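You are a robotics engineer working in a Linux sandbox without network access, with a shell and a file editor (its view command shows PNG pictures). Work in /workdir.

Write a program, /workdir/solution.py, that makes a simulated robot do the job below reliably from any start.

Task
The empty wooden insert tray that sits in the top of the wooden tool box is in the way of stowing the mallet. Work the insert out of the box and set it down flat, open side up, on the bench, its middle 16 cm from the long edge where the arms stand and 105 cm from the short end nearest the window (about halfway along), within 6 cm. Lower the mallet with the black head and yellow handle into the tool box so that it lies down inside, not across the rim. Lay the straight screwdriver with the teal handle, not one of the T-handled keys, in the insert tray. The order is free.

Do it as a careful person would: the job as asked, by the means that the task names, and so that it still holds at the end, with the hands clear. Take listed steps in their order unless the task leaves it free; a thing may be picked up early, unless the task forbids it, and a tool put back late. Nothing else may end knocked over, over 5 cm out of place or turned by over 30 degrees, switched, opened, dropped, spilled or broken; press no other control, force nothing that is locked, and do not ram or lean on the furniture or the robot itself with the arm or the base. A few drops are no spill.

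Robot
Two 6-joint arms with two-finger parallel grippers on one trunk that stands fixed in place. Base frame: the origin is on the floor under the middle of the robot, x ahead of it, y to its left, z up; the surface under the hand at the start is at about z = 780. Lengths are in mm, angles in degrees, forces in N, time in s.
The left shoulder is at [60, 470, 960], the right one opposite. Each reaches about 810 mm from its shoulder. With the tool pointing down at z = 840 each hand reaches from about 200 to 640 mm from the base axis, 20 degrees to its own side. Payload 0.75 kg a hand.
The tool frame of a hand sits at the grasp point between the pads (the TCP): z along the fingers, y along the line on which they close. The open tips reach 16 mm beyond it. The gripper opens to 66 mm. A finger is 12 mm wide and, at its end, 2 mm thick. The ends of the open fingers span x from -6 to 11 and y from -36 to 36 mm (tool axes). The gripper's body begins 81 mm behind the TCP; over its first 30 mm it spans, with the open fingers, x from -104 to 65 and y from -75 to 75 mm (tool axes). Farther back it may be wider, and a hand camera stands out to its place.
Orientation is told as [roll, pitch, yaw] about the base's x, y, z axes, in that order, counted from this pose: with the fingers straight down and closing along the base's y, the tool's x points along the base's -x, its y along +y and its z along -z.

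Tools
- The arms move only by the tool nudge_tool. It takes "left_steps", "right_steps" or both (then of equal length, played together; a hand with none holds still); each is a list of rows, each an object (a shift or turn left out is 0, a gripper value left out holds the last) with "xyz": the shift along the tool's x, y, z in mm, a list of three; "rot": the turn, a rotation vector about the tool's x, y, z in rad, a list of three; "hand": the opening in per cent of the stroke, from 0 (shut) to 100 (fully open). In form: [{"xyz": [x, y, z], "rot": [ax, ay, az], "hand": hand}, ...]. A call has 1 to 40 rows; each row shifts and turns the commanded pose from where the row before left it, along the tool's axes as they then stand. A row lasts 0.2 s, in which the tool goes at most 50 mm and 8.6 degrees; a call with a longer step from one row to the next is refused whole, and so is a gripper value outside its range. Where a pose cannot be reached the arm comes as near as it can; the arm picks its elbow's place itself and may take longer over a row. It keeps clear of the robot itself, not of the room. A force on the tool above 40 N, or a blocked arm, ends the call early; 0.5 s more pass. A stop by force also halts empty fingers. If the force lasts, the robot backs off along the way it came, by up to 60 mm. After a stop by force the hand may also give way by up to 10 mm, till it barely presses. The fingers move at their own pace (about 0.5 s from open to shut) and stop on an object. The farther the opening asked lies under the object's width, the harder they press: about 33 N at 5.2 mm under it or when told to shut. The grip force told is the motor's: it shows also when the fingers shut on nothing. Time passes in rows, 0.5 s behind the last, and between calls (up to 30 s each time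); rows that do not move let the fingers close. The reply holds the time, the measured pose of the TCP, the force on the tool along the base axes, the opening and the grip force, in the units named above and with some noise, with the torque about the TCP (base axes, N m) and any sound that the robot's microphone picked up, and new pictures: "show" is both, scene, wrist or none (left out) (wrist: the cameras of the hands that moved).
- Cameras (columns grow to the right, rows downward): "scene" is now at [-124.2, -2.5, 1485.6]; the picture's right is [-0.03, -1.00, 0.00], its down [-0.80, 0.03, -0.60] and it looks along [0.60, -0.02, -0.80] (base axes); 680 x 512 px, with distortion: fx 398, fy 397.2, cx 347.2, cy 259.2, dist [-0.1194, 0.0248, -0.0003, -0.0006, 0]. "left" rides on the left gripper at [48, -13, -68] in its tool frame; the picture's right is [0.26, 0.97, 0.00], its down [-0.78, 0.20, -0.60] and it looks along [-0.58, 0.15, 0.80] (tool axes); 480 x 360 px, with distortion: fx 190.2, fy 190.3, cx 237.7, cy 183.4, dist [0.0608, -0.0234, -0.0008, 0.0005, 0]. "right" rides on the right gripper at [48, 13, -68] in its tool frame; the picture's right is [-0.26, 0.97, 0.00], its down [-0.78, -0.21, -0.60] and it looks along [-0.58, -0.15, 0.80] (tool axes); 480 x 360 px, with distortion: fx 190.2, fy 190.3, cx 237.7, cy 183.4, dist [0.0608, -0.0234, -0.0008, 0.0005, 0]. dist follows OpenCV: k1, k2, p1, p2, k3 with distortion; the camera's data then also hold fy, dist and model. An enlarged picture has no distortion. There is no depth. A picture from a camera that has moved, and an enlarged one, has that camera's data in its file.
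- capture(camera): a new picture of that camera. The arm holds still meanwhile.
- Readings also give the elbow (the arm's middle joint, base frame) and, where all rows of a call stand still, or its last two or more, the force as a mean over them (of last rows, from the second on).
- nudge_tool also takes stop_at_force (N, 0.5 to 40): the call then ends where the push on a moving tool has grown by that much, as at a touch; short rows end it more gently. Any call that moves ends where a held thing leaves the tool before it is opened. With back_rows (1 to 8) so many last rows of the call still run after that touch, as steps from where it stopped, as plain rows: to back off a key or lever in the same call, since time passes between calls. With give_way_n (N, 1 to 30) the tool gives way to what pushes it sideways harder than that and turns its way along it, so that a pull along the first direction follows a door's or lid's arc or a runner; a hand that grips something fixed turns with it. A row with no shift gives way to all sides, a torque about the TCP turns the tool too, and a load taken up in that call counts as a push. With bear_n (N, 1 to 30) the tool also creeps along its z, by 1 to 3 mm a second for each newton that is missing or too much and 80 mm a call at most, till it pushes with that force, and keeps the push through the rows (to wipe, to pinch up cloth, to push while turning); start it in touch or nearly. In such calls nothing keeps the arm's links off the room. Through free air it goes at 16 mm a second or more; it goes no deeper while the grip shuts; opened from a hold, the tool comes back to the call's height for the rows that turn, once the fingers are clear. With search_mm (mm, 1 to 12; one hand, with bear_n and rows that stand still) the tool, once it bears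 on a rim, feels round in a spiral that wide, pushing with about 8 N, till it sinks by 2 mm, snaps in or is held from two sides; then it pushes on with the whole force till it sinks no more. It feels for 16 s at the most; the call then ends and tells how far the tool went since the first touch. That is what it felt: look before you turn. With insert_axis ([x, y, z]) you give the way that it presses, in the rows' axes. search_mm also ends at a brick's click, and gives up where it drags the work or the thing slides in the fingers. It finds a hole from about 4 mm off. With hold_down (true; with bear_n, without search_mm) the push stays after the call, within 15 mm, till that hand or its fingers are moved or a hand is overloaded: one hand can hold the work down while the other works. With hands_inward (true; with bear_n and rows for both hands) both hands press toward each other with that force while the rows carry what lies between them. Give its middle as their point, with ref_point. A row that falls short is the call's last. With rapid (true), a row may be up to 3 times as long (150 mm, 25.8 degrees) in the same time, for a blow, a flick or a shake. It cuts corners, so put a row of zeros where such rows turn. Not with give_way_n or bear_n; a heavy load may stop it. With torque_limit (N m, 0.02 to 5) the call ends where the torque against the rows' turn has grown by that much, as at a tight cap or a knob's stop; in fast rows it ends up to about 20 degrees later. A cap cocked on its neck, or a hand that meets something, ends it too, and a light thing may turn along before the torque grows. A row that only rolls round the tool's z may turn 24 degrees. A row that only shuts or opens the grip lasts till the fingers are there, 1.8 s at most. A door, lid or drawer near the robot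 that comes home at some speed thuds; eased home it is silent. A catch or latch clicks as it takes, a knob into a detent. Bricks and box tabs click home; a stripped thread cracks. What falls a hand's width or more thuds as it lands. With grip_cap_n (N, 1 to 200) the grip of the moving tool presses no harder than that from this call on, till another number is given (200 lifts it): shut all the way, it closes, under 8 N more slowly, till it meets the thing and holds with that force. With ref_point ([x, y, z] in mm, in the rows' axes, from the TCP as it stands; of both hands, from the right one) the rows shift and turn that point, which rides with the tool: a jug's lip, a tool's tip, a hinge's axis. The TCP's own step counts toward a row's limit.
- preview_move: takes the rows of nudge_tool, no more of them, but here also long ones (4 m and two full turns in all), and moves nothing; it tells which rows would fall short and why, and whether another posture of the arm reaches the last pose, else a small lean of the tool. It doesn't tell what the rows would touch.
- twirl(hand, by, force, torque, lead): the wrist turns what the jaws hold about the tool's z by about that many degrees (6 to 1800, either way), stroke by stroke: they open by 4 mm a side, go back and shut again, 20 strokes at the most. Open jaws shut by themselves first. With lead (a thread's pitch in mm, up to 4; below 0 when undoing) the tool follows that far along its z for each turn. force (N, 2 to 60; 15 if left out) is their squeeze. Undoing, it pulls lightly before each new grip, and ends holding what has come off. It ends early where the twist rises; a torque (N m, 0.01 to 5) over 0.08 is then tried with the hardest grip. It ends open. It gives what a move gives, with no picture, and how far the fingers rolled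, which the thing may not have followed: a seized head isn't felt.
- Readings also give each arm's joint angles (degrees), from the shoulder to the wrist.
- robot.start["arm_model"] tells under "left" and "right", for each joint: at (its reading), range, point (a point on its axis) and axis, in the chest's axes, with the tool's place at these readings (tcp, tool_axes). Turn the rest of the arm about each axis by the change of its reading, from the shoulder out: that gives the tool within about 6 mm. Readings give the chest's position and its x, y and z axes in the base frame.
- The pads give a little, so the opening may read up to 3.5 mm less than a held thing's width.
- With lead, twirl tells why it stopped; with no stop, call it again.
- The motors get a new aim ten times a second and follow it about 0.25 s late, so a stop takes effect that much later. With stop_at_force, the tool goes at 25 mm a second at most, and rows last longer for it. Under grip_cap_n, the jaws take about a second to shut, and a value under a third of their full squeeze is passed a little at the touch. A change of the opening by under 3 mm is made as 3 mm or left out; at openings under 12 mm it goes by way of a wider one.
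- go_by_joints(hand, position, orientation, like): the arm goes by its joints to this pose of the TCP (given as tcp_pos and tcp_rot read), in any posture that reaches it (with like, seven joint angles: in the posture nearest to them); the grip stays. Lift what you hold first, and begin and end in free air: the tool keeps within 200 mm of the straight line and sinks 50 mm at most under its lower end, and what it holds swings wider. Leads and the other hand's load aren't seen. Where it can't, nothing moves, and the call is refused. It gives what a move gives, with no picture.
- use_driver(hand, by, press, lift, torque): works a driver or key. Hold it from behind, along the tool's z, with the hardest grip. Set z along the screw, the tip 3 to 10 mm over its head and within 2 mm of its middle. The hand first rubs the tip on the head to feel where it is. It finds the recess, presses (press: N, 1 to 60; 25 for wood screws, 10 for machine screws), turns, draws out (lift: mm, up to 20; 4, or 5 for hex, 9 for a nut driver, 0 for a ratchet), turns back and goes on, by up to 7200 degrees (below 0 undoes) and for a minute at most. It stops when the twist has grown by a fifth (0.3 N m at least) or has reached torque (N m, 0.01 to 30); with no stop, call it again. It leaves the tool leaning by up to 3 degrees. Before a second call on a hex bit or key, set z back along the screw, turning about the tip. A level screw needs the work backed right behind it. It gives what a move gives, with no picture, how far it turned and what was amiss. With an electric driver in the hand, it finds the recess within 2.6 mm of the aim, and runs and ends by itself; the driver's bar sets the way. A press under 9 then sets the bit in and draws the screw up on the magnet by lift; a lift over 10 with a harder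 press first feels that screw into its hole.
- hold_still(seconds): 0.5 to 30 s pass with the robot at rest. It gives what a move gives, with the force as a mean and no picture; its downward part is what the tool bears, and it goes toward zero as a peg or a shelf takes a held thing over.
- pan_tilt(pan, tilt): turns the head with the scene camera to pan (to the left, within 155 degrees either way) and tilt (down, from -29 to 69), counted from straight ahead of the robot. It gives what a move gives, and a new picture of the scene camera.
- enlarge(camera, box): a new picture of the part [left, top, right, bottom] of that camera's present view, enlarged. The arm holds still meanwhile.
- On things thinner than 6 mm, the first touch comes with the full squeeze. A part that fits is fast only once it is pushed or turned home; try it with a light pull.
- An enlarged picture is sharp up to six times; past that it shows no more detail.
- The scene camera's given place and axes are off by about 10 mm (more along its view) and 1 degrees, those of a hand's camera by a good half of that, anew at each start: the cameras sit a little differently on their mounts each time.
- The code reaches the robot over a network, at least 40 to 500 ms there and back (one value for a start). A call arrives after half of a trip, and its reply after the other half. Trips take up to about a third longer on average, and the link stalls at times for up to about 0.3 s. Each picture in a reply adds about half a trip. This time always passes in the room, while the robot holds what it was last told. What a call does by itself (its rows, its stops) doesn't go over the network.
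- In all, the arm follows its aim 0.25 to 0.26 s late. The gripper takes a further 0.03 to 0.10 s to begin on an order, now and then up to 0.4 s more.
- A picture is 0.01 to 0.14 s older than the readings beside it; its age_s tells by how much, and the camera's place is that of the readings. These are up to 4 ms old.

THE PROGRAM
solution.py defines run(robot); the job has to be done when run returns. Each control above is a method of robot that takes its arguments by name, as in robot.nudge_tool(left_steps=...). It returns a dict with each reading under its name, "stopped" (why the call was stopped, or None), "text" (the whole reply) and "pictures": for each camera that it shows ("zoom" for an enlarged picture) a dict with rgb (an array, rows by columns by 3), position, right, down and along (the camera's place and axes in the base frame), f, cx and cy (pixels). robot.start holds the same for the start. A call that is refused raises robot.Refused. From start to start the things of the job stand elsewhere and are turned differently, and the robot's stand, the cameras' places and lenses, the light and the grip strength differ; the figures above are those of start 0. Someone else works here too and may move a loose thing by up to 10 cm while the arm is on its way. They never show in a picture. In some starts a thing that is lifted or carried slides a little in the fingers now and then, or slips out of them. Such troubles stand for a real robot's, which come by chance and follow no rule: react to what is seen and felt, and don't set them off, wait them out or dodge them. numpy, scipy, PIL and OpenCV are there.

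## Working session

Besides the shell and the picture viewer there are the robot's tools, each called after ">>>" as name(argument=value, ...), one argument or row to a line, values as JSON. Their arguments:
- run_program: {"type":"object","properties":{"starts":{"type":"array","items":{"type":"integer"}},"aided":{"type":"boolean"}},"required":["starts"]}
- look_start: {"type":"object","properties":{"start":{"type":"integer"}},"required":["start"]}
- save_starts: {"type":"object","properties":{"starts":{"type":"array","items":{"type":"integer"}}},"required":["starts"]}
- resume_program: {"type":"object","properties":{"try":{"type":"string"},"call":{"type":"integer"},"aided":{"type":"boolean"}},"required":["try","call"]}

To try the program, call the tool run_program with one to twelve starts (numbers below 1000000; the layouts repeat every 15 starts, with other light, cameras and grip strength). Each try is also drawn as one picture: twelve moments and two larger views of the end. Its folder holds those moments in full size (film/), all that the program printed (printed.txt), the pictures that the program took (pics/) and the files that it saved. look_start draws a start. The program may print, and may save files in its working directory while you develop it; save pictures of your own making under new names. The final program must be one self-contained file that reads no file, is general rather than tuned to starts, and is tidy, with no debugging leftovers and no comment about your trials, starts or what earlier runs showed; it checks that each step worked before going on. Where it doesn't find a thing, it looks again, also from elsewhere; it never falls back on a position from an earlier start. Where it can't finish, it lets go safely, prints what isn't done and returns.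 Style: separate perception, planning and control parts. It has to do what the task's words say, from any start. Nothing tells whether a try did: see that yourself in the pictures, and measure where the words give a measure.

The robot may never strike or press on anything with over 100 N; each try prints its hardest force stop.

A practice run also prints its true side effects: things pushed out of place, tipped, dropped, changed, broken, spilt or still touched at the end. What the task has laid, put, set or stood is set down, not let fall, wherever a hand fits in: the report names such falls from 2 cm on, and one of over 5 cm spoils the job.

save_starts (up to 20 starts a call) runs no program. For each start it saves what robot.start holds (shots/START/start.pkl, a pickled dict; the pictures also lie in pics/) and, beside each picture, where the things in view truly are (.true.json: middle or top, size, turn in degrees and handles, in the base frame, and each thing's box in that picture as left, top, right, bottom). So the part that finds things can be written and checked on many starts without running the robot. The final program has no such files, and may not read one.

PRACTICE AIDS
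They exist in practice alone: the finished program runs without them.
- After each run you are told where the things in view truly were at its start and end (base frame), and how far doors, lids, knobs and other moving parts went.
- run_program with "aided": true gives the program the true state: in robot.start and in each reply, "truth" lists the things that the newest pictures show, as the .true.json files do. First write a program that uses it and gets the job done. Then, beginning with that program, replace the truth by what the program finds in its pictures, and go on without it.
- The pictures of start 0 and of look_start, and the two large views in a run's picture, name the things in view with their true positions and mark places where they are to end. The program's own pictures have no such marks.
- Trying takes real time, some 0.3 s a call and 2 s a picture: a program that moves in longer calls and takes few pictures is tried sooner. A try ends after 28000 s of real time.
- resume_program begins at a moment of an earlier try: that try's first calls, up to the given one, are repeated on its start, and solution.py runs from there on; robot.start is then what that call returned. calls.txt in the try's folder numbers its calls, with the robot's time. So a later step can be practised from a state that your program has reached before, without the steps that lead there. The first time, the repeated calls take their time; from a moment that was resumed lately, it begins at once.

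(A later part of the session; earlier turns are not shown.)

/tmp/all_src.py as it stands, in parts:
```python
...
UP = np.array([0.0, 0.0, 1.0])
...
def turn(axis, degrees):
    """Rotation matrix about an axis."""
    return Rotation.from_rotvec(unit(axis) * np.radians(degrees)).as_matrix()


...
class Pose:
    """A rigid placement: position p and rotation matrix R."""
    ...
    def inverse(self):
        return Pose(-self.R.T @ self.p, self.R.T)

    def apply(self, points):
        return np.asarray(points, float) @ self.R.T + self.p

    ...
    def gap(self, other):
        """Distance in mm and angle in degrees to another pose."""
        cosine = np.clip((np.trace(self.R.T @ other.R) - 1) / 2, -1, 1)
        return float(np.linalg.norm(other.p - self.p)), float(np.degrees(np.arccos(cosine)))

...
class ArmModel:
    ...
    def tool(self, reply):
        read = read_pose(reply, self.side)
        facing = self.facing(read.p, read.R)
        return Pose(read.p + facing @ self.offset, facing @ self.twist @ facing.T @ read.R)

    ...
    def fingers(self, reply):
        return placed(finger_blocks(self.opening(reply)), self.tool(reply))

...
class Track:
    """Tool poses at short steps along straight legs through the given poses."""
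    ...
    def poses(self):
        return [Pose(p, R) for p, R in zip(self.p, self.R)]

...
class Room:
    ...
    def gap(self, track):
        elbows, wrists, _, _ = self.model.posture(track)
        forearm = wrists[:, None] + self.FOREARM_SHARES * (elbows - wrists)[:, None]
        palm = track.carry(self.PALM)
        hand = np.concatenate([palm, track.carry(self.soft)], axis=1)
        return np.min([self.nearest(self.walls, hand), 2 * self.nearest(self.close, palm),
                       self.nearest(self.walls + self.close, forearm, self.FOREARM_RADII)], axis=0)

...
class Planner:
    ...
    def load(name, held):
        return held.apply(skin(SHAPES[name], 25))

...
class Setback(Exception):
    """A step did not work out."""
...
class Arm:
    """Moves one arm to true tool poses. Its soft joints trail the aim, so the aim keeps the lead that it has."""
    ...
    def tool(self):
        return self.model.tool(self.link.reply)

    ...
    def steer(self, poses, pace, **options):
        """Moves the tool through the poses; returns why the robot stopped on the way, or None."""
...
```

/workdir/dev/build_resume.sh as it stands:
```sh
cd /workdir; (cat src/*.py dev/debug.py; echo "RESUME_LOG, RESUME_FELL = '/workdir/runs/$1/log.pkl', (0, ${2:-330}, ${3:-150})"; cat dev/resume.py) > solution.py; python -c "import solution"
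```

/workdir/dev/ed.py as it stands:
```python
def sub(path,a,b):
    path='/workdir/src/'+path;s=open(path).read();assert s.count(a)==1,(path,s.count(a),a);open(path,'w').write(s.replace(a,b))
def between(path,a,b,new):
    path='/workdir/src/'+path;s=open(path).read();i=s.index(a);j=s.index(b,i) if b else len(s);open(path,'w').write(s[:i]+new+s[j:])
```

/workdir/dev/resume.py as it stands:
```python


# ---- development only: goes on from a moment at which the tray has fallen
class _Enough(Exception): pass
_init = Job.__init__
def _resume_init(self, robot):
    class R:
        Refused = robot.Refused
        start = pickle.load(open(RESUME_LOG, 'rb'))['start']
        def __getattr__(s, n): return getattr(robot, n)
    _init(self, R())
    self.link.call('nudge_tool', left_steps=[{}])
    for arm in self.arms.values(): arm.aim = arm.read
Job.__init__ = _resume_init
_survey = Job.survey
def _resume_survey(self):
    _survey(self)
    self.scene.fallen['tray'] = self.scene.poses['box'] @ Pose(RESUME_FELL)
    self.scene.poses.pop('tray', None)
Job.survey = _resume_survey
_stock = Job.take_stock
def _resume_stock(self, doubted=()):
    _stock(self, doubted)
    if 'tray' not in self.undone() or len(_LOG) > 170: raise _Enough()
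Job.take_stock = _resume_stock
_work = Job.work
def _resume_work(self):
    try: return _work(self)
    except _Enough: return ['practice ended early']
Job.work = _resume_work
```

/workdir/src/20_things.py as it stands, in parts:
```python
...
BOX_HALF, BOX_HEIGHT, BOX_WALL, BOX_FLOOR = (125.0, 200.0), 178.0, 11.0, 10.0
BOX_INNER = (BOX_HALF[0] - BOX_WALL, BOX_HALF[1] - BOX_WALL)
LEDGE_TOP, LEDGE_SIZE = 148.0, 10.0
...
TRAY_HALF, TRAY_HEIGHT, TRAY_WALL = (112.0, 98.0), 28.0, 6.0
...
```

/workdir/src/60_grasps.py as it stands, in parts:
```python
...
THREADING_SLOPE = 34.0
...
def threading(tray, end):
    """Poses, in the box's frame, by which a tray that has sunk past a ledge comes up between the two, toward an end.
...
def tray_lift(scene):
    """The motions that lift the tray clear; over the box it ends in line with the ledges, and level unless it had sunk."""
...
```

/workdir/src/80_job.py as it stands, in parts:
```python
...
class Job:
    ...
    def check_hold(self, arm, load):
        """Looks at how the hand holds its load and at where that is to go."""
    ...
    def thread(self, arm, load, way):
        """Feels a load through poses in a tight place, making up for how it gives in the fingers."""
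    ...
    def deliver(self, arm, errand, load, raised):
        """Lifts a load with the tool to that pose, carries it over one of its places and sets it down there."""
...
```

```bash
cd /workdir; cat runs/056_start127/dbg.txt | cut -c1-200 | grep -v -E "locate (mallet|screw)|viewpoint|no clear|changed l" | tail -n +10 | head -90
```

```text
[14] locate tray True [423.9 -28.6 840.6] -2.0 (6s)
[18] move2 l [ 536.4 195.1 1060. ] x12 t20>150 off [-0.4 -2.2 -5.8] 1.1 lead [3.7 1.1 3.4] F [-20. 11. -10.] w 65.9
[19] hand l [ 4.4 -3.4 0.2] [ 2.4 3.8 -3.6]
[19] locate tray True [423.8 -28.7 840.4] -2.0 (6s)
[19] pick l tray_pick 1.05 [444.4 66.2 855.7] x179 t22>175
[21] move3 l [414.9 68.7 930. ] x179 t22>175 off [-3.5 5.3 1.1] 0.9 lead [ 3.8 -4.1 1.7] F [-12. 16. -2.] w 65.9
[22] hand l [ 3.9 0.6 -0.1] [ 4.5 3.4 -3.3]
[22] locate tray True [423.7 -28.7 840.1] -2.0 (7s)
[25] move1 l [430.9 67.3 888.9] x179 t22>175 off [ 0.3 0.5 -3.2] 0.5 lead [ 4.2 -2.5 4.1] F [-10. 9. 1.] w 40.0
[27] feel 2.5 l [444.2 66.2 855.4] x179 t22>175 off [-1. 0.8 2.2] 0.3 lead [ 4.4 -2.4 -0.3] F [-14. 13. 6.] w 40.0
[28] jaws 0 -> 5.7 F [-14. 14. 3.] grip 33.0 dz -0.1
[35] feel 6.9 l [447.6 65.3 879. ] x179 t11>179 off [ 1.8 4.4 -4.9] 1.1 lead [1. 0.2 1.5] F [-14. 16. -6.] w 5.7
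[36] held tray [-0. -0.3 -4.8 0.4 -6.7 1. ] tilt 27.8
[38] feel 1.4 l [453.2 65.4 878.5] x178 t4>166 off [ 3. -2.1 -7.2] 0.6 lead [0. 0. 0.] F [ 5. -5. 2.] w 5.7
[39] held tray [-3.8 0.6 -2.9 0. -4. -1.3] tilt 30.3
[45] feel 74.6 l [446.5 96.5 962.1] x179 t0>150 off [ 9.2 -24. -73.6] 2.6 lead [0.3 0. 0.7] F [ 7. -6. 3.] w 5.7
[45] route tray [[456, 72, 889], [444, 66, 855]]
[46] move1 l [444.2 66.2 855.4] x179 t22>175 off [0.8 6.7 0.1] 1.4 lead [-3.8 -3.2 -5.9] F [ 6. -4. 13.] w 5.7
[48] STOP row 4 (left hand): passed its limit at 47 N (the readings are from after the
[51] feel 63.2 l [445.1 73. 790. ] x180 t21>178 off [-0. -1.5 65. ] 1.0 lead [-0.1 -0.4 -1.7] F [-10. 11. -3.] w 5.7
[53] move1 l [ 445.1 71.5 1008. ] x-180 t21>176 off [ 4. -3.6 4.7] 1.0 lead [-0.6 -1.5 19. ] F [ -1. 1. -10.] w 26.7
Trying again: the tray has caught on something.
[54] move1 l [ 300.1 520.1 1150. ] x180 t0>-180 off [-1.3 2.6 1.1] 1.7 lead [ 2.5 -2.6 5.8] F [ -8. -3. -12.] w 26.7
[55] locate tray True [426.8 -25.2 836.4] -2.7 (6s)
[59] move2 l [ 536.4 195.1 1060. ] x12 t20>150 off [-0.7 -3.8 -1.4] 1.5 lead [ 3.4 -2.7 -2.4] F [-20. 11. -11.] w 65.6
[60] hand l [ 4.7 -6.2 -5.7] [ 2.8 3.7 -3.7]
[60] locate tray True [422.6 -24.6 840.8] -2.9 (7s)
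[60] pick l tray_pick 1.24 [443.1 70.8 852.3] x-180 t22>170
[62] move2 l [413.5 76.3 926.4] x-180 t22>170 off [-2.1 3.7 1.6] 0.5 lead [ 1.9 -5.6 -4.5] F [-11. 15. -2.] w 65.6
[63] hand l [ 5.5 -5.1 -3.7] [ 5.4 2.1 -3.4]
[63] locate tray True [422.5 -24.6 841.1] -2.9 (7s)
[65] move1 l [429.8 73.2 886.2] x-180 t22>170 off [-3. -0.5 -0.5] 0.6 lead [ 2.9 -2.6 -5.1] F [-13. 15. -0.] w 39.7
[67] feel -1.5 l [443.1 70.8 852.8] x-180 t22>170 off [ 0.2 -1.1 -1.5] 0.4 lead [ 2.5 -0.9 -4.1] F [-13. 14. 1.] w 39.7
[68] jaws 0 -> 5.7 F [-11. 11. 3.] grip 32.8 dz -3.7
[72] feel 2.5 l [446.5 68.7 880. ] x179 t11>179 off [ 5.6 4.2 -3.4] 0.8 lead [-3.4 -6.2 0.4] F [-3. 6. -1.] w 5.7
[73] held tray [-3.3 -1.2 -4.9 -0.7 -7.6 0.4] tilt 26.6
[76] feel 7.9 l [455.1 69.3 879. ] x178 t3>-178 off [ -6.7 1.1 -20.4] 5.5 lead [ 0.3 -3.6 18.3] F [ 20. -20. -3.] w 5.7
[77] held tray [ 1.4 0.4 0.4 -0.9 -7.4 -1.2] tilt 21.2
[79] feel 0.3 l [454.5 68.8 878.1] x178 t4>-24 off [ 0.3 1.8 -0.3] 0.3 lead [ 1.3 -2.6 -0.2] F [-24. 22. -5.] w 5.7
[80] held tray [ 0.1 0.6 -4.4 2.7 -0.3 1.1] tilt 33.7
[88] feel 68.2 l [446.7 98.7 960.3] x179 t4>15 off [ 4.4 -14.4 -68.1] 4.1 lead [ 0.1 -1.7 1.6] F [-19. 17. -4.] w 5.7
[88] route tray None (5s)
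[93] feel 83.8 l [451.1 84.3 790. ] x179 t7>-23 off [ 2. -0.2 86.3] 1.4 lead [ 0.2 -1.9 -0.7] F [2. 2. 1.] w 5.7
[95] move1 l [ 453.1 84.1 1008. ] x180 t8>-29 off [ 2.9 -3.8 -22.5] 1.9 lead [ 0.5 -0.2 45.4] F [-15. 14. -5.] w 26.7
Trying again: the tray has caught on something.
[96] move2 l [ 300.1 520.1 1150. ] x180 t0>-180 off [ 8. -3.2 -4.5] 2.6 lead [-8. 3.4 42.4] F [ 2. 0. -10.] w 26.7
[97] locate tray True [446.9 -1.9 873.6] -1.6 (7s)
[101] move1 l [ 335.1 -6.2 1060. ] x-178 t20>120 off [ -8.6 3.2 -21. ] 2.0 lead [ 3.8 -3.5 49.5] F [-11. 18. -7.] w 65.6
[102] hand l [ 2.5 -2.1 -3.8] [ 4.6 3.5 -3.2]
[102] locate tray True [421.8 -4.4 838.7] -1.9 (8s)
[102] pick r tray_pull 0.31 [428.4 -98.6 865. ] x179 t8>164
[103] move1 l [ 300.1 520.1 1150. ] x180 t0>-180 off [ 9.4 -4.9 18.3] 2.3 lead [-4.3 6.3 37.4] F [-11. -3. -13.] w 65.6
[105] move2 r [417.2 -95.4 944.1] x179 t8>164 off [ 0.4 -0.8 -5.8] 1.4 lead [3.2 2.8 1.5] F [-14. -16. -4.] w 65.6
[106] hand r [-10.2 -3.9 0.3] [-1.1 1.8 3.1]
[106] locate tray True [421.6 -3.9 838.9] -2.2 (8s)
[109] move1 r [422.9 -96.6 900.9] x179 t8>163 off [ 0.2 0.5 -1.4] 0.1 lead [3.1 4.2 3.3] F [-15. -17. -1.] w 39.7
[111] feel 1.8 r [427.9 -98.1 865.3] x179 t8>163 off [0.1 0.8 1.8] 0.2 lead [-0.8 -1.6 -4.4] F [3. 4. 7.] w 39.4
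[112] jaws 0 -> 5.7 F [1. 2. 4.] grip 32.4 dz 0.3
[114] feel -0.4 r [ 428.1 -119.8 867.3] x179 t8>165 off [-0.1 -0.4 -0.2] 0.2 lead [ 0.8 -2.4 14.8] F [14. 16. -4.] w 5.7
[116] move1 r [ 416.7 -117.4 946.3] x179 t8>166 off [ 4.4 -0.4 -2.2] 0.5 lead [-0.6 3.4 22.8] F [-1. -2. -9.] w 26.7
[117] move2 r [ 300.1 -519.9 1150. ] x180 t0>-180 off [-0.4 1.9 11.7] 1.7 lead [ 0.7 -0.7 0.5] F [-10. 4. -13.] w 26.7
[118] locate tray True [447.9 -59.8 872.1] -1.7 (7s)
[122] move1 l [ 335.1 -6.2 1060. ] x-178 t20>120 off [ -7.3 3.7 -17.2] 2.1 lead [ 1.1 -3.7 46.6] F [-11. 18. -7.] w 65.6
[123] hand l [ 0.9 -1.4 -3.4] [ 4.6 3.4 -3.2]
[123] locate tray True [423.3 -25.6 838.6] -1.8 (7s)
[123] pick l tray_pick 1.15 [443. 69.6 853.4] x180 t23>175
[126] move1 l [412.4 72.5 927.3] x180 t23>175 off [ 0.6 -1.1 0.5] 0.4 lead [ 7.3 -2.7 47.1] F [-13. 16. -2.] w 65.6
[127] hand l [ 3.2 -0.6 -0.6] [ 4.4 3.2 -3.3]
[127] locate tray True [423.7 -25.4 838.3] -1.8 (8s)
[130] move1 l [429.9 70.6 887.3] x179 t23>176 off [ 0.9 -1.7 -0.2] 0.3 lead [ 8.4 -4.3 48.9] F [-12. 15. 0.] w 39.7
[132] feel 2.6 l [443.7 69.6 854.1] x179 t23>176 off [-0.4 -1.5 2.6] 0.6 lead [ 8.3 -2.6 44.7] F [-8. 9. 5.] w 39.7
[133] jaws 0 -> 5.7 F [-11. 11. 4.] grip 33.0 dz -0.6
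[137] feel 2.2 l [448. 69.1 878.8] x179 t11>179 off [ 2.8 2.7 -2.8] 0.9 lead [0. 0. 0.] F [-14. 17. -7.] w 5.7
[138] held tray [-1. -0.4 -6.1 0.5 -7.1 0.6] tilt 27.5
[140] feel 1.0 l [454.6 69.4 878.6] x178 t4>167 off [ 0.4 -1.6 -4. ] 0.3 lead [0. 0. 0.] F [ 8. -8. 2.] w 5.7
[141] held tray [-4.7 0.6 -2. 0.9 -1.8 0.3] tilt 32.3
[154] feel 10.1 l [448.9 98.4 959.6] x179 t3>140 off [ -0.2 0.9 -10.4] 1.4 lead [ 0.8 -1.6 1.1] F [-4. 5. -0.] w 5.7
[155] held tray [ 0.3 -0.3 1.5 -0.2 0.3 -0.3] tilt 35.2
[158] feel 11.4 l [447.6 98.7 959.3] x179 t3>150 off [ 0.8 0. -11.6] 1.3 lead [ 1.1 -1. 2.6] F [-16. 14. -7.] w 5.7
[159] held tray [ 0.1 0. -0.1 0.1 -0.1 0. ] tilt 35.2
[162] feel 10.0 l [447.6 98.6 959.2] x179 t3>147 off [ 0.7 0.4 -10.3] 1.5 lead [ 1.2 -1.4 1.4] F [-16. 14. -5.] w 5.7
[163] held tray [-1. -0.1 0.4 -0.2 0.2 0. ] tilt 35.4
[165] move1 l [ 449.1 127.8 1056.8] x179 t3>153 off [ 1.8 -0.5 -0.8] 0.6 lead [-3.4 2.9 28. ] F [ -0. 0. -13.] w 5.7
[166] held tray [ 2.7 0.2 -0.6 -0.7 0.3 0.8] tilt 34.6
[166] route tray [[451, 127, 1057], [451, 127, 1057], [454, 273, 1057], [458, 418, 1057], [458, 418, 1057], [458, 418, 1057], [501, 360, 1057], [544, 301, 1057], [544, 301, 868]]
[168] move8 l [544.4 301.4 867.7] x88 t37>87 off [-7. 4.2 7.9] 1.4 lead [-0.4 -1.2 -2.6] F [4. 1. 3.] w 5.7
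[169] held tray [ 17. -3.1 -14.7 3.8 -0.4 -0.6] tilt 4.3
[171] move1 l [550.5 319.2 875.8] x91 t37>83 off [ 0.7 0.6 -1.1] 0.4 lead [0.5 2.5 0.2] F [-12. 0. -1.] w 5.7
[173] feel -5.2 l [550.5 319.2 815.8] x91 t37>83 off [-0.4 0.9 -5.2] 0.4 lead [-1.2 0.9 -4.9] F [-1. 1. 5.] w 5.7
[175] move1 l [550.5 319.2 875.8] x91 t37>83 off [ 4.5 0.6 -3.4] 0.5 lead [ 4.4 0.4 20.6] F [-3. -0. -9.] w 26.7
```

```bash
cd /workdir; cat > /tmp/e.py <<'EOF'
import sys; sys.path.insert(0,'dev')
from ed import *
between('80_job.py', '''    def thread(self, arm, load, way):''', '''    def deliver(''', '''    def thread(self, arm, load, way):
        """Leads a load through poses in a tight place by short steps, making up for how it gives in the fingers."""
        for pose in way:
            for _ in range(3):
                for step in Track([arm.tool, pose @ load.held.inverse()], 20.0, 15.0).poses()[1:]:
                    arm.steer([step], Arm.FEELING)
                    if arm.tool.gap(step)[0] > 25:
                        raise Setback(f"the {load.name} has caught on something")
                self.check_hold(arm, load)
                distance, angle = pose.gap(arm.tool @ load.held)
                if distance < 10 and angle < 5:
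                    break

''')
EOF
python /tmp/e.py; sh dev/build_resume.sh 023_start127 50 206
```

```text
(no output)
```

>>> resume_program(
  try="054_start127",
  call=85,
)

```text
start 127: the program ran to its end; ended at 721 s after 212 calls; force stops 2, the hardest at 40 N; side effects: none; picture: runs/057_start127/film.png
truly, at the start (base frame, mm): tool tray middle [440.0, 69.0, 942.0], turned -90.0 degrees; stone workbench top [900.0, 340.0, 780.0], turned -90.0 degrees; rubber mallet middle [570.0, -310.0, 809.0], turned -177.0 degrees; wooden tool box middle [447.0, -20.0, 869.0], turned -90.0 degrees; teal screwdriver middle [636.0, 349.0, 789.0], turned 68.0 degrees; tool tray top [440.0, 69.0, 934.0], turned -90.0 degrees; long T-handle hex key middle [424.0, 50.0, 795.0], turned -96.0 degrees; 13 mm spanner middle [494.0, 34.0, 794.0], turned -78.0 degrees; long red screwdriver middle [535.0, -78.0, 800.0], turned -91.0 degrees
truly, at the end (base frame, mm): tool tray middle [442.0, -21.0, 819.0], turned -90.0 degrees; stone workbench top [900.0, 340.0, 780.0], turned -90.0 degrees; rubber mallet middle [570.0, -310.0, 809.0], turned -177.0 degrees; wooden tool box middle [449.0, -16.0, 869.0], turned -90.0 degrees; tool tray top [443.0, -21.0, 811.0], turned -90.0 degrees; long T-handle hex key middle [426.0, 53.0, 795.0], turned -96.0 degrees; adjustable spanner middle [360.0, -81.0, 798.0], turned -89.0 degrees; 13 mm spanner middle [502.0, 36.0, 794.0], turned -73.0 degrees; long red screwdriver middle [546.0, -76.0, 800.0], turned -90.0 degrees
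truly, parts that move: primer bulb slides from 0 (shut) to 6 (open) mm: -0 at the start, -0 to -0 on the way, -0 at the end; clutch rotor turns from 0 (shut) to 360 (open) degrees: -0 at the start, -0 to -0 on the way, -0 at the end; clutch drum turns from 0 (shut) to 360 (open) degrees: 0 at the start, 0 to 0 on the way, 0 at the end
Trying again: the tray has caught on something.
Trying again: the screwdriver could not be carried to its place in this grip.
Trying again: the tray has caught on something.
Trying again: the fingers missed the tray.
Not done: practice ended early.
```

```bash
cd /workdir; sh dev/build_resume.sh 024_start135 50 206
```

```text
(no output)
```

>>> resume_program(
  try="024_start135",
  call=56,
)

```text
start 135: the program ran to its end; ended at 325 s after 80 calls; force stops 0; side effects: none; picture: runs/058_start135/film.png
truly, at the start (base frame, mm): tool tray middle [340.0, 69.0, 942.0], turned -90.0 degrees; stone workbench top [800.0, 340.0, 780.0], turned -90.0 degrees; rubber mallet middle [480.0, -365.0, 809.0], turned 20.0 degrees; wooden tool box middle [347.0, -20.0, 869.0], turned -90.0 degrees; teal screwdriver middle [492.0, 334.0, 789.0], turned 89.0 degrees; tool tray top [340.0, 69.0, 934.0], turned -90.0 degrees; adjustable spanner middle [259.0, -85.0, 798.0], turned -89.0 degrees; long T-handle hex key middle [324.0, 50.0, 795.0], turned -96.0 degrees; long red screwdriver middle [435.0, -78.0, 800.0], turned -91.0 degrees; 13 mm spanner middle [394.0, 34.0, 794.0], turned -78.0 degrees
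truly, at the end (base frame, mm): tool tray middle [334.0, 334.0, 794.0], turned 179.0 degrees; stone workbench top [800.0, 340.0, 780.0], turned -90.0 degrees; rubber mallet middle [480.0, -365.0, 809.0], turned 20.0 degrees; wooden tool box middle [347.0, -20.0, 869.0], turned -90.0 degrees; teal screwdriver middle [492.0, 334.0, 789.0], turned 89.0 degrees; tool tray top [334.0, 334.0, 786.0], turned 179.0 degrees; clutch rotor middle [425.0, 725.0, 840.0], turned to -0.0 degrees (shut 0.0, open 360.0); primer bulb middle [395.0, 787.0, 873.0], slid to -0.0 (shut 0.0, open 6.0); stripped engine middle [451.0, 747.0, 844.0], turned -90.0 degrees; choke lever middle [437.0, 821.0, 893.0], turned to 0.0 degrees (shut 0.0, open 60.0); spark plug middle [508.0, -559.0, 791.0], turned -78.0 degrees; short T-spanner middle [544.0, 560.0, 786.0], turned 18.0 degrees; spark plug middle [547.0, -568.0, 790.0], turned -107.0 degrees
truly, parts that move: clutch rotor turns from 0 (shut) to 360 (open) degrees: -0 at the start, -0 to -0 on the way, -0 at the end; primer bulb slides from 0 (shut) to 6 (open) mm: -0 at the start, -0 to -0 on the way, -0 at the end; choke lever turns from 0 (shut) to 60 (open) degrees: 0 at the start, 0 to 0 on the way, 0 at the end; clutch drum turns from 0 (shut) to 360 (open) degrees: 0 at the start, 0 to 0 on the way, 0 at the end
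Not done: practice ended early.
```

```bash
cd /workdir; sh dev/build_resume.sh 051_start4006 50 206
```

```text
(no output)
```

>>> resume_program(
  try="050_start4006",
  call=76,
)

```text
start 4006: the program ran to its end; ended at 734 s after 144 calls; force stops 0; side effects: tool tray tipped; tool tray was dropped, not set down; tool tray doesn't lie flat; picture: runs/059_start4006/film.png
truly, at the start (base frame, mm): tool tray middle [390.0, 69.0, 942.0], turned -90.0 degrees; stone workbench top [850.0, 340.0, 780.0], turned -90.0 degrees; rubber mallet middle [711.0, -275.0, 809.0], turned -140.0 degrees; wooden tool box middle [397.0, -20.0, 869.0], turned -90.0 degrees; teal screwdriver middle [588.0, 289.0, 789.0], turned 91.0 degrees; tool tray top [390.0, 69.0, 934.0], turned -90.0 degrees; adjustable spanner middle [309.0, -85.0, 798.0], turned -89.0 degrees; 13 mm spanner middle [444.0, 34.0, 794.0], turned -78.0 degrees; long red screwdriver middle [485.0, -78.0, 800.0], turned -91.0 degrees
truly, at the end (base frame, mm): tool tray middle [396.0, -18.0, 871.0], turned -88.0 degrees; stone workbench top [850.0, 340.0, 780.0], turned -90.0 degrees; rubber mallet middle [711.0, -275.0, 809.0], turned -140.0 degrees; wooden tool box middle [397.0, -19.0, 869.0], turned -90.0 degrees; teal screwdriver middle [588.0, 289.0, 789.0], turned 91.0 degrees; tool tray top [401.0, -18.0, 865.0], turned -88.0 degrees; clutch rotor middle [475.0, 725.0, 840.0], turned to -0.0 degrees (shut 0.0, open 360.0); primer bulb middle [445.0, 788.0, 873.0], slid to -0.0 (shut 0.0, open 6.0); stripped engine middle [501.0, 747.0, 844.0], turned -90.0 degrees; choke lever middle [487.0, 821.0, 893.0], turned to 0.0 degrees (shut 0.0, open 60.0); spark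 plug middle [558.0, -558.0, 791.0], turned -78.0 degrees
truly, parts that move: clutch rotor turns from 0 (shut) to 360 (open) degrees: -0 at the start, -0 to -0 on the way, -0 at the end; primer bulb slides from 0 (shut) to 6 (open) mm: -0 at the start, -0 to -0 on the way, -0 at the end; choke lever turns from 0 (shut) to 60 (open) degrees: 0 at the start, 0 to 0 on the way, 0 at the end; clutch drum turns from 0 (shut) to 360 (open) degrees: 0 at the start, 0 to 0 on the way, 0 at the end
Trying again: the fingers missed the tray.
Trying again: the tray does not show where it was.
Trying again: the tray does not show where it was.
Trying again: the tray does not show where it was.
Trying again: the tray does not show where it was.
Trying again: the tray does not show where it was.
Not done: the insert tray is not in its place on the bench; the mallet does not lie in the tool box; the screwdriver does not lie in the tray.
```

```bash
cd /workdir; cat runs/057_start127/dbg.txt | cut -c1-200 | grep -v -E "locate (mallet|screw)|viewpoint|no clear|changed l" | tail -n +10 | head -34; echo; cat runs/059_start4006/dbg.txt | cut -c1-170 | grep -v -E "locate (mallet|screw)|viewpoint|no clear|changed l|\[ 299.9" | tail -n +7 | head -70
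```

```text
[14] locate tray True [430.1 -29.1 837.2] -2.0 (6s)
[18] move2 l [ 536.4 195.1 1060. ] x12 t20>150 off [-0. -2.5 -5.8] 1.1 lead [3.3 1.4 3.3] F [-20. 10. -10.] w 65.9
[19] hand l [ 3.9 -6.1 -5.1] [ 2.9 3.6 -3.4]
[19] locate tray True [429. -29.1 836.7] -2.1 (8s)
[19] pick l tray_pick 1.06 [449.6 66. 851.3] x179 t21>174
[21] move3 l [420.7 68.8 925.8] x179 t21>174 off [-4.7 4.1 2.2] 1.0 lead [ 1.8 1.6 -4.9] F [ 2. -4. 6.] w 65.9
[22] hand l [ 2.5 -1.3 -2.1] [ 5.1 2.8 -3.3]
[22] locate tray True [428.1 -29.1 836.9] -2.0 (8s)
[24] move1 l [435.5 67.4 884.8] x180 t21>174 off [-0.7 -0.1 2. ] 0.5 lead [ 5.6 -3.4 3.1] F [-13. 15. 0.] w 40.0
[26] feel 0.4 l [448.5 66. 851.2] x180 t21>174 off [ 1.3 -0.3 0.9] 0.5 lead [ 4. -2.4 2.7] F [-13. 16. 3.] w 40.0
[27] jaws 0 -> 5.7 F [-15. 15. 4.] grip 33.1 dz -2.1
[30] held tray [-2.9 -0.2 -4.5 -0.2 -6.6 0.1] tilt 27.5
[32] held tray [-2.8 0.8 -2.5 0.3 -8.4 -0.7] tilt 25.9
[34] held tray [-0.9 -0.3 -5.4 0.5 -6.4 0.2] tilt 27.8
[36] STOP row 4 (left hand): passed its limit at 40 N (the readings are from after the
[36] route tray [[461, 74, 878], [461, 74, 878], [461, 70, 878], [461, 66, 878], [461, 66, 878], [461, 66, 878], [455, 66, 878], [449, 66, 878], [449, 66, 851]]
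[37] move8 l [448.5 66. 851.2] x180 t21>174 off [ 2. 2.3 -3.6] 0.8 lead [-5.2 1.6 -9.3] F [ 5. -3. 4.] w 5.7
[42] feel 37.5 l [450.6 68.3 790. ] x-180 t21>175 off [ 2.4 -3.1 38.6] 1.3 lead [ 0.3 0. -0.4] F [-5. 4. 1.] w 5.7
[44] move1 l [ 453. 65.2 1008. ] x-180 t22>173 off [ 4.2 -4. 4.1] 0.7 lead [-0.7 0.4 20.5] F [ -1. 0. -10.] w 26.7
Trying again: the tray has caught on something.
[45] move1 l [ 300.1 520.1 1150. ] x180 t0>-180 off [-0.7 1.5 4.7] 2.0 lead [2.1 0.3 3.2] F [ -7. -3. -12.] w 26.7
[46] locate tray True [426.6 -3.3 905.8] 0.1 (6s)
[50] move1 r [ 342.9 -187.1 1060. ] x-135 t20>-135 off [ 3. -2.9 -3.8] 1.1 lead [1.7 5.1 3.1] F [-9. -9. -6.] w 65.6
[51] hand r [-7.9 3.3 4.6] [-2.5 1.7 2. ]
[51] locate tray True [430.5 -30.6 802.9] -2.2 (8s)
[51] pick l screwdriver_pick 0.66 [615.3 301.8 802.1] x-125 t22>-154 (2s)
[52] move1 r [ 300.1 -519.9 1150. ] x180 t0>-180 off [-1.6 3.6 5.1] 1.3 lead [ 3.2 -2.3 0.5] F [ -9. 3. -12.] w 65.6
[54] move2 l [594.9 291.7 857.6] x-125 t22>-154 off [-4.1 -2. -5.7] 1.8 lead [ 4.5 -1. -1.6] F [-19. 9. 2.] w 65.6
[58] move1 l [606.2 305.6 835.4] x-125 t22>-154 off [-0.5 0.5 -0.6] 0.4 lead [-0.2 4.3 -7.3] F [ 4. -0. 7.] w 35.6
[60] feel -0.2 l [618.4 311.6 802.1] x-125 t22>-154 off [ 0.3 -1.4 -0.3] 0.1 lead [ 3.7 3.5 -3. ] F [-18. 6. 4.] w 35.6
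[61] touch [620.6 310.5 800.2] F [-26. 9. 11.]
[62] jaws 0 -> 15.9 F [-19. 6. 8.] grip 32.8 dz -0.2
[63] move1 l [618.4 311.6 848.1] x-125 t22>-154 off [ -1.2 1. -11.5] 0.8 lead [ 8.2 0.4 31.5] F [ -2. 0. -10.] w 15.9
[64] locate tray True [430.1 -31.7 803. ] -2.1 (8s)

[14] locate box True [383.2 -4.5 780. ] 1.2
[14] locate tray True [385.2 28. 857.1] 5.1 (6s)
[20] move2 l [ 475.6 230. 1060. ] x12 t20>150 off [-5. -1.4 -7.5] 1.4 lead [ 5.7 -1.1 2.2] F [-16. 8. -7.] w 66.0
[21] locate tray True [383.7 29.4 868.9] 6.0 (8s)
[23] move1 l [523.5 345.8 980. ] x105 t0>-180 off [-0.8 1.6 0.3] 0.7 lead [ 3.5 -0.5 0.7] F [-22. 6. -8.] w 66.0
[24] hand l [-0.9 -3. -1.6] [-3.4 -1.3 -3. ]
[24] pick r tray_pull 0.19 [393.8 -64.9 891.8] x-174 t7>-177
[28] move1 r [383.6 -65.5 971.1] x-174 t7>-177 off [ 0.1 1.5 -6.9] 0.9 lead [-1.3 0.9 28.7] F [ 1. 1. -9.] w 65.7
[29] hand r [6.4 8.6 3.5] [0.9 1.4 4.2]
[29] locate tray True [397.8 29.5 851.8] 7.2 (7s)
[29] pick r tray_pull 0.40 [436.5 -60.1 900.6] x-173 t22>180
[30] move1 r [406. -60.1 974.6] x-173 t22>180 off [-1.9 -2.4 -0.5] 0.7 lead [-1.9 -0.1 22.9] F [14. 19. 2.] w 65.7
[31] hand r [ 7.8 10.5 5.2] [1.5 2.2 4. ]
[31] locate tray True [397.8 29.5 852. ] 7.3 (8s)
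[34] move1 r [422.9 -59.8 934.5] x-173 t22>179 off [1. 0.4 0.1] 0.4 lead [2.6 3. 5.1] F [-12. -15. 0.] w 39.6
[39] feel 15.2 r [436.5 -60. 901.2] x-173 t22>179 off [-5.2 1.3 14.9] 0.5 lead [-0.4 -2.1 -0.2] F [ 8. 10. 4.] w 39.3
[40] move1 r [406.2 -59.6 975.2] x-173 t22>179 off [ 0.4 -3.6 -0.4] 0.6 lead [-0.6 1.7 18.4] F [ 1. 0. -9.] w 39.6
Trying again: the fingers missed the tray.
[42] locate tray True [397.1 32. 850. ] 5.2 (6s)
[45] move1 l [523.5 345.8 980. ] x105 t0>-180 off [ -3.7 0.7 -14.1] 1.9 lead [ 3.7 -2.3 7.8] F [-19. 6. -5.] w 66.0
[46] hand l [-1.5 -1.9 -2.1] [-2.6 -1.4 -3.4]
[46] locate tray True [395.6 32. 851.3] 4.9 (8s)
[46] pick r tray_pull 0.39 [436.5 -58.6 906.6] x4 t23>178
[49] move2 r [404.7 -57.3 980. ] x4 t23>178 off [-0.3 -0.2 -0.2] 1.7 lead [ 0.4 6.1 -5. ] F [ -9. -15. -2.] w 65.7
[50] hand r [ 8.6 12.7 4.3] [-0.1 1. 0.9]
[50] locate tray True [389. 32.4 857.1] 5.2 (8s)
[53] move1 r [415.4 -60.1 943. ] x5 t25>-176 off [0.7 2.3 0.8] 0.3 lead [ 2.7 2.5 17. ] F [ 1. 3. -7.] w 39.6
[58] feel 3.9 r [430.8 -59. 910.5] x5 t25>-176 off [-5.2 -1.1 2.7] 0.7 lead [ 0.7 -0.6 0.2] F [ 1. 1. -2.] w 39.6
[59] jaws 0 -> 5.6 F [ 8. 11. 4.] grip 33.1 dz 4.3
[61] feel 1.1 r [424.9 -96.5 914.1] x5 t25>-177 off [3.1 1.5 5.6] 1.0 lead [ 0.7 -1.2 11.5] F [14. 19. -4.] w 5.6
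[63] move1 r [394. -97.3 992.1] x5 t25>-176 off [5.5 1.3 1.5] 0.9 lead [-0.3 1.5 16.1] F [ 1. 0. -9.] w 26.7
[65] locate tray True [392.6 -2.7 857.6] 4.8 (6s)
[68] move2 l [ 475.6 230. 1060. ] x12 t20>150 off [ -5.4 -2. -14.5] 1.9 lead [ 4. -2.8 10.9] F [-15. 8. -6.] w 66.0
[69] locate tray True [384.4 1.2 867.2] 1.4 (8s)
[73] move2 r [ 475.6 -230. 1060. ] x-12 t20>-150 off [-2.9 2.9 -3.6] 1.6 lead [ 6.1 2.4 -5. ] F [-14. -7. -6.] w 65.7
[74] hand r [ 4.9 13.3 2.8] [0.3 1. 1.5]
[74] locate tray True [398.4 -2.5 861.9] 4.6 (8s)
[76] move1 r [ 523.5 -345.8 980. ] x-165 t20>-165 off [-4.7 -0.5 -5.7] 1.1 lead [ 3.9 -0.2 -5.8] F [-9. -2. 1.] w 65.7
[77] byhand mallet True [ 4.9 13.3 -1.1] [-2.5 0.7 1.6] [ 615. -344.8 809. ] 41.9
[80] move1 l [523.5 345.8 980. ] x105 t0>-180 off [-8. 1.6 -9.2] 1.2 lead [ 6.4 -4.2 8.6] F [-19. 6. -4.] w 66.0
[81] pick l tray_pick 0.65 [392.2 93.1 887.2] x-176 t22>-180
[83] move2 l [361.7 93.1 961.1] x-176 t22>-180 off [-3. 3.5 0.5] 1.2 lead [ 4.5 -3.7 3.3] F [ 1. -4. 7.] w 66.0
[84] locate tray False [398.6 -2. 861.9] 4.4 (8s)
Trying again: the tray does not show where it was.
[86] locate tray True [395. -2.4 866.4] 4.3 (6s)
[89] move2 r [ 536.2 -195. 1060. ] x-12 t20>-150 off [ 0. 2. -5.6] 1.6 lead [ 3.5 2. -6.2] F [-18. -8. -8.] w 65.7
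[90] hand r [ 4.4 14.5 1. ] [0.5 1.5 1.2]
[90] locate tray True [397.8 -2.7 860.1] 4.3 (8s)
[90] pick l tray_pick 0.77 [401.6 93.6 892.1] x-176 t27>-180
[94] move2 l [365.9 93.5 963.7] x-176 t27>-180 off [ 2.1 -0.8 1.3] 0.5 lead [ 5.4 -5.8 15.7] F [-7. 9. -4.] w 66.0
[95] locate tray False [398. -2.5 860.1] 4.2 (8s)
Trying again: the tray does not show where it was.
[97] locate tray True [397.2 -2. 863.8] 4.4 (6s)
[100] move2 l [ 475.6 230. 1060. ] x12 t20>150 off [-4.3 1.1 -8.9] 1.5 lead [ 3.3 -3.6 8.8] F [-16. 8. -7.] w 66.0
[101] locate tray True [385.2 -3.3 871.8] 3.3 (8s)
[101] pick l tray_pick 0.95 [366.3 92.4 879.2] x-178 t14>163 (2s)
[103] move3 l [347.5 97.9 956.7] x-178 t14>163 off [-6.1 4. -0.6] 1.0 lead [ 2.3 -2. 1.9] F [ 2. -3. 7.] w 66.0
[104] locate tray False [385.3 -3.1 871.8] 3.3 (8s)
Trying again: the tray does not show where it was.
[106] locate tray True [394.9 -2.5 866.6] 4.4 (6s)
[109] move2 r [ 536.2 -195. 1060. ] x-12 t20>-150 off [ 4.6 2.1 -8.5] 1.5 lead [ 0.6 0.6 -4. ] F [-20. -10. -9.] w 65.7
[110] hand r [ 4.2 14.6 0.7] [0.5 1.4 1.1]
[110] locate tray True [397.4 -2.5 860.6] 4.3 (8s)
[110] pick l tray_pick 0.91 [400.8 93.6 893.2] x-176 t27>-179
[114] move2 l [364.9 92.8 964.7] x-176 t27>-179 off [ 0.8 -0.7 -2.1] 0.5 lead [ 6.6 -4.3 24. ] F [-3. 4. -6.] w 66.0
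[115] locate tray False [397.7 -2.3 860.6] 4.2 (8s)
Trying again: the tray does not show where it was.
[117] locate tray True [397.5 -2.2 863.6] 4.3 (6s)
[120] move2 l [ 475.6 230. 1060. ] x12 t20>150 off [ -8. -1.2 -10.8] 1.8 lead [ 4. -1.6 9.5] F [-14. 9. -7.] w 66.0
[121] locate tray True [385.2 -1.2 872. ] 1.7 (7s)
```

```bash
cd /workdir; cat dev/build_drop.sh dev/drop.py; cat > /tmp/e.py <<'EOF'
import sys; sys.path.insert(0,'dev')
from ed import *
between('60_grasps.py', "def threading(tray, end):", "def tray_lift(scene):", '''def threading(tray, end):
    """Poses, in the box's frame, by which a tray that has sunk past a ledge comes up between the two, toward an end.

    It is steepened with its low side at the wall, which frees the high side, and then drawn up clear of both ledges.
    """
    low, slope = np.copysign(1, tray.R[0, 2]), max(tray.tilt, THREADING_SLOPE)
    steep, spin = turn([0, 1, 0], low * slope), turn(UP, 180 * round(tray.yaw / 180))
    brim = np.array([low * TRAY_HALF[0], 0, TRAY_HEIGHT])
    _, y, z = tray.apply(spin @ brim)
    under_ledge, clear, last = LEDGE_TOP - LEDGE_SIZE - 8, low * (BOX_INNER[0] - LEDGE_SIZE - 16), end * max(60, end * y)
    way = [(low * (BOX_INNER[0] - 1), y, min(z + 2, under_ledge))] if tray.tilt < THREADING_SLOPE - 3 else []
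    way += [(clear, (y + last) / 2, under_ledge), (clear, last, BOX_HEIGHT + 50)]
    return [Pose(point - steep @ brim, steep @ spin) for point in way]


''')
EOF
python /tmp/e.py
```

```text
# usage: build_drop.sh name lo hi aside onlylook
cd /workdir; (cat src/*.py dev/debug.py; echo "DROP_NAME, DROP_RANGE, DROP_ASIDE, DROP_ONLY_LOOK = '$1', ($2, $3), $4, $5"; cat dev/drop.py) > solution.py; python -c "import solution"


# ---- development only: lets go of the load on purpose, to practise the recovery
import os
_rng = np.random.default_rng(int.from_bytes(os.urandom(4), 'little'))
_DROPPED = []
_travel = Job.travel
def _drop_travel(self, arm, goal, load=None, within=None):
    if not load or load.name != DROP_NAME or _DROPPED:
        return _travel(self, arm, goal, load, within)
    _DROPPED.append(1)
    route = self.planners[arm.side].route(arm.tool, goal, arm.opening, load.name, load.held)
    poses = Track(route, 5.0, 2.0).poses()
    share = _rng.uniform(*DROP_RANGE) if DROP_RANGE[0] >= 0 else _rng.uniform(*((0.33, 0.39) if (arm.tool @ load.held).p[1] < 0 and abs((arm.tool @ load.held).yaw) < 90 else (0.72, 0.84)))
    aside = _rng.normal(0, DROP_ASIDE)
    poses = poses[1:max(2, int(share * len(poses)))]
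    poses = [p.shifted((aside * (i + 1) / len(poses), 0, 0)) for i, p in enumerate(poses)]
    arm.steer(poses[3::4] + poses[-1:], Arm.CAREFUL)
    print(f"DROP at share {share:.2f} aside {aside:.1f}: {self.scene.poses['box'].inverse() @ arm.tool @ load.held}")
    arm.set_jaws(arm.opening + 9)
    arm.move([arm.tool.shifted(25 * UP)])
    arm.set_jaws(0)
    self.check_grip(arm, load)
Job.travel = _drop_travel
class _Enough(Exception): pass
_stock = Job.take_stock
def _drop_stock(self, doubted=()):
    if _DROPPED and DROP_ONLY_LOOK:
        self.park()
        v = self.head_view(*HEAD_VIEWS[0]); self.observer.locate('tray', [v])
        for side, y, yaw in (('left', 150, 150), ('right', -100, -150)):
            arm = self.arms[side]; arm.set_jaws(STROKE)
            box = self.scene.poses['box']
            with contextlib.suppress(Setback):
                self.travel(arm, leaning_tool(box.apply((-40, y, 300)), yaw, 20))
                self.observer.locate('tray', self.glance(arm))
            self.park()
        raise _Enough()
    _stock(self, doubted)
    if _DROPPED and DROP_NAME != "screwdriver" and DROP_NAME not in self.undone(): raise _Enough()
Job.take_stock = _drop_stock
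_work = Job.work
def _drop_work(self):
    _DROPPED.clear()
    try: return _work(self)
    except _Enough: return ['practice ended early']
Job.work = _drop_work
```

```bash
cd /workdir; sed -i 's/    aside = _rng.normal(0, DROP_ASIDE)/    aside = _rng.choice([-1, 1]) * _rng.uniform(0.5, 1) * DROP_ASIDE/' dev/drop.py; sh dev/build_drop.sh tray 0.03 0.12 16 False
```

```text
(no output)
```

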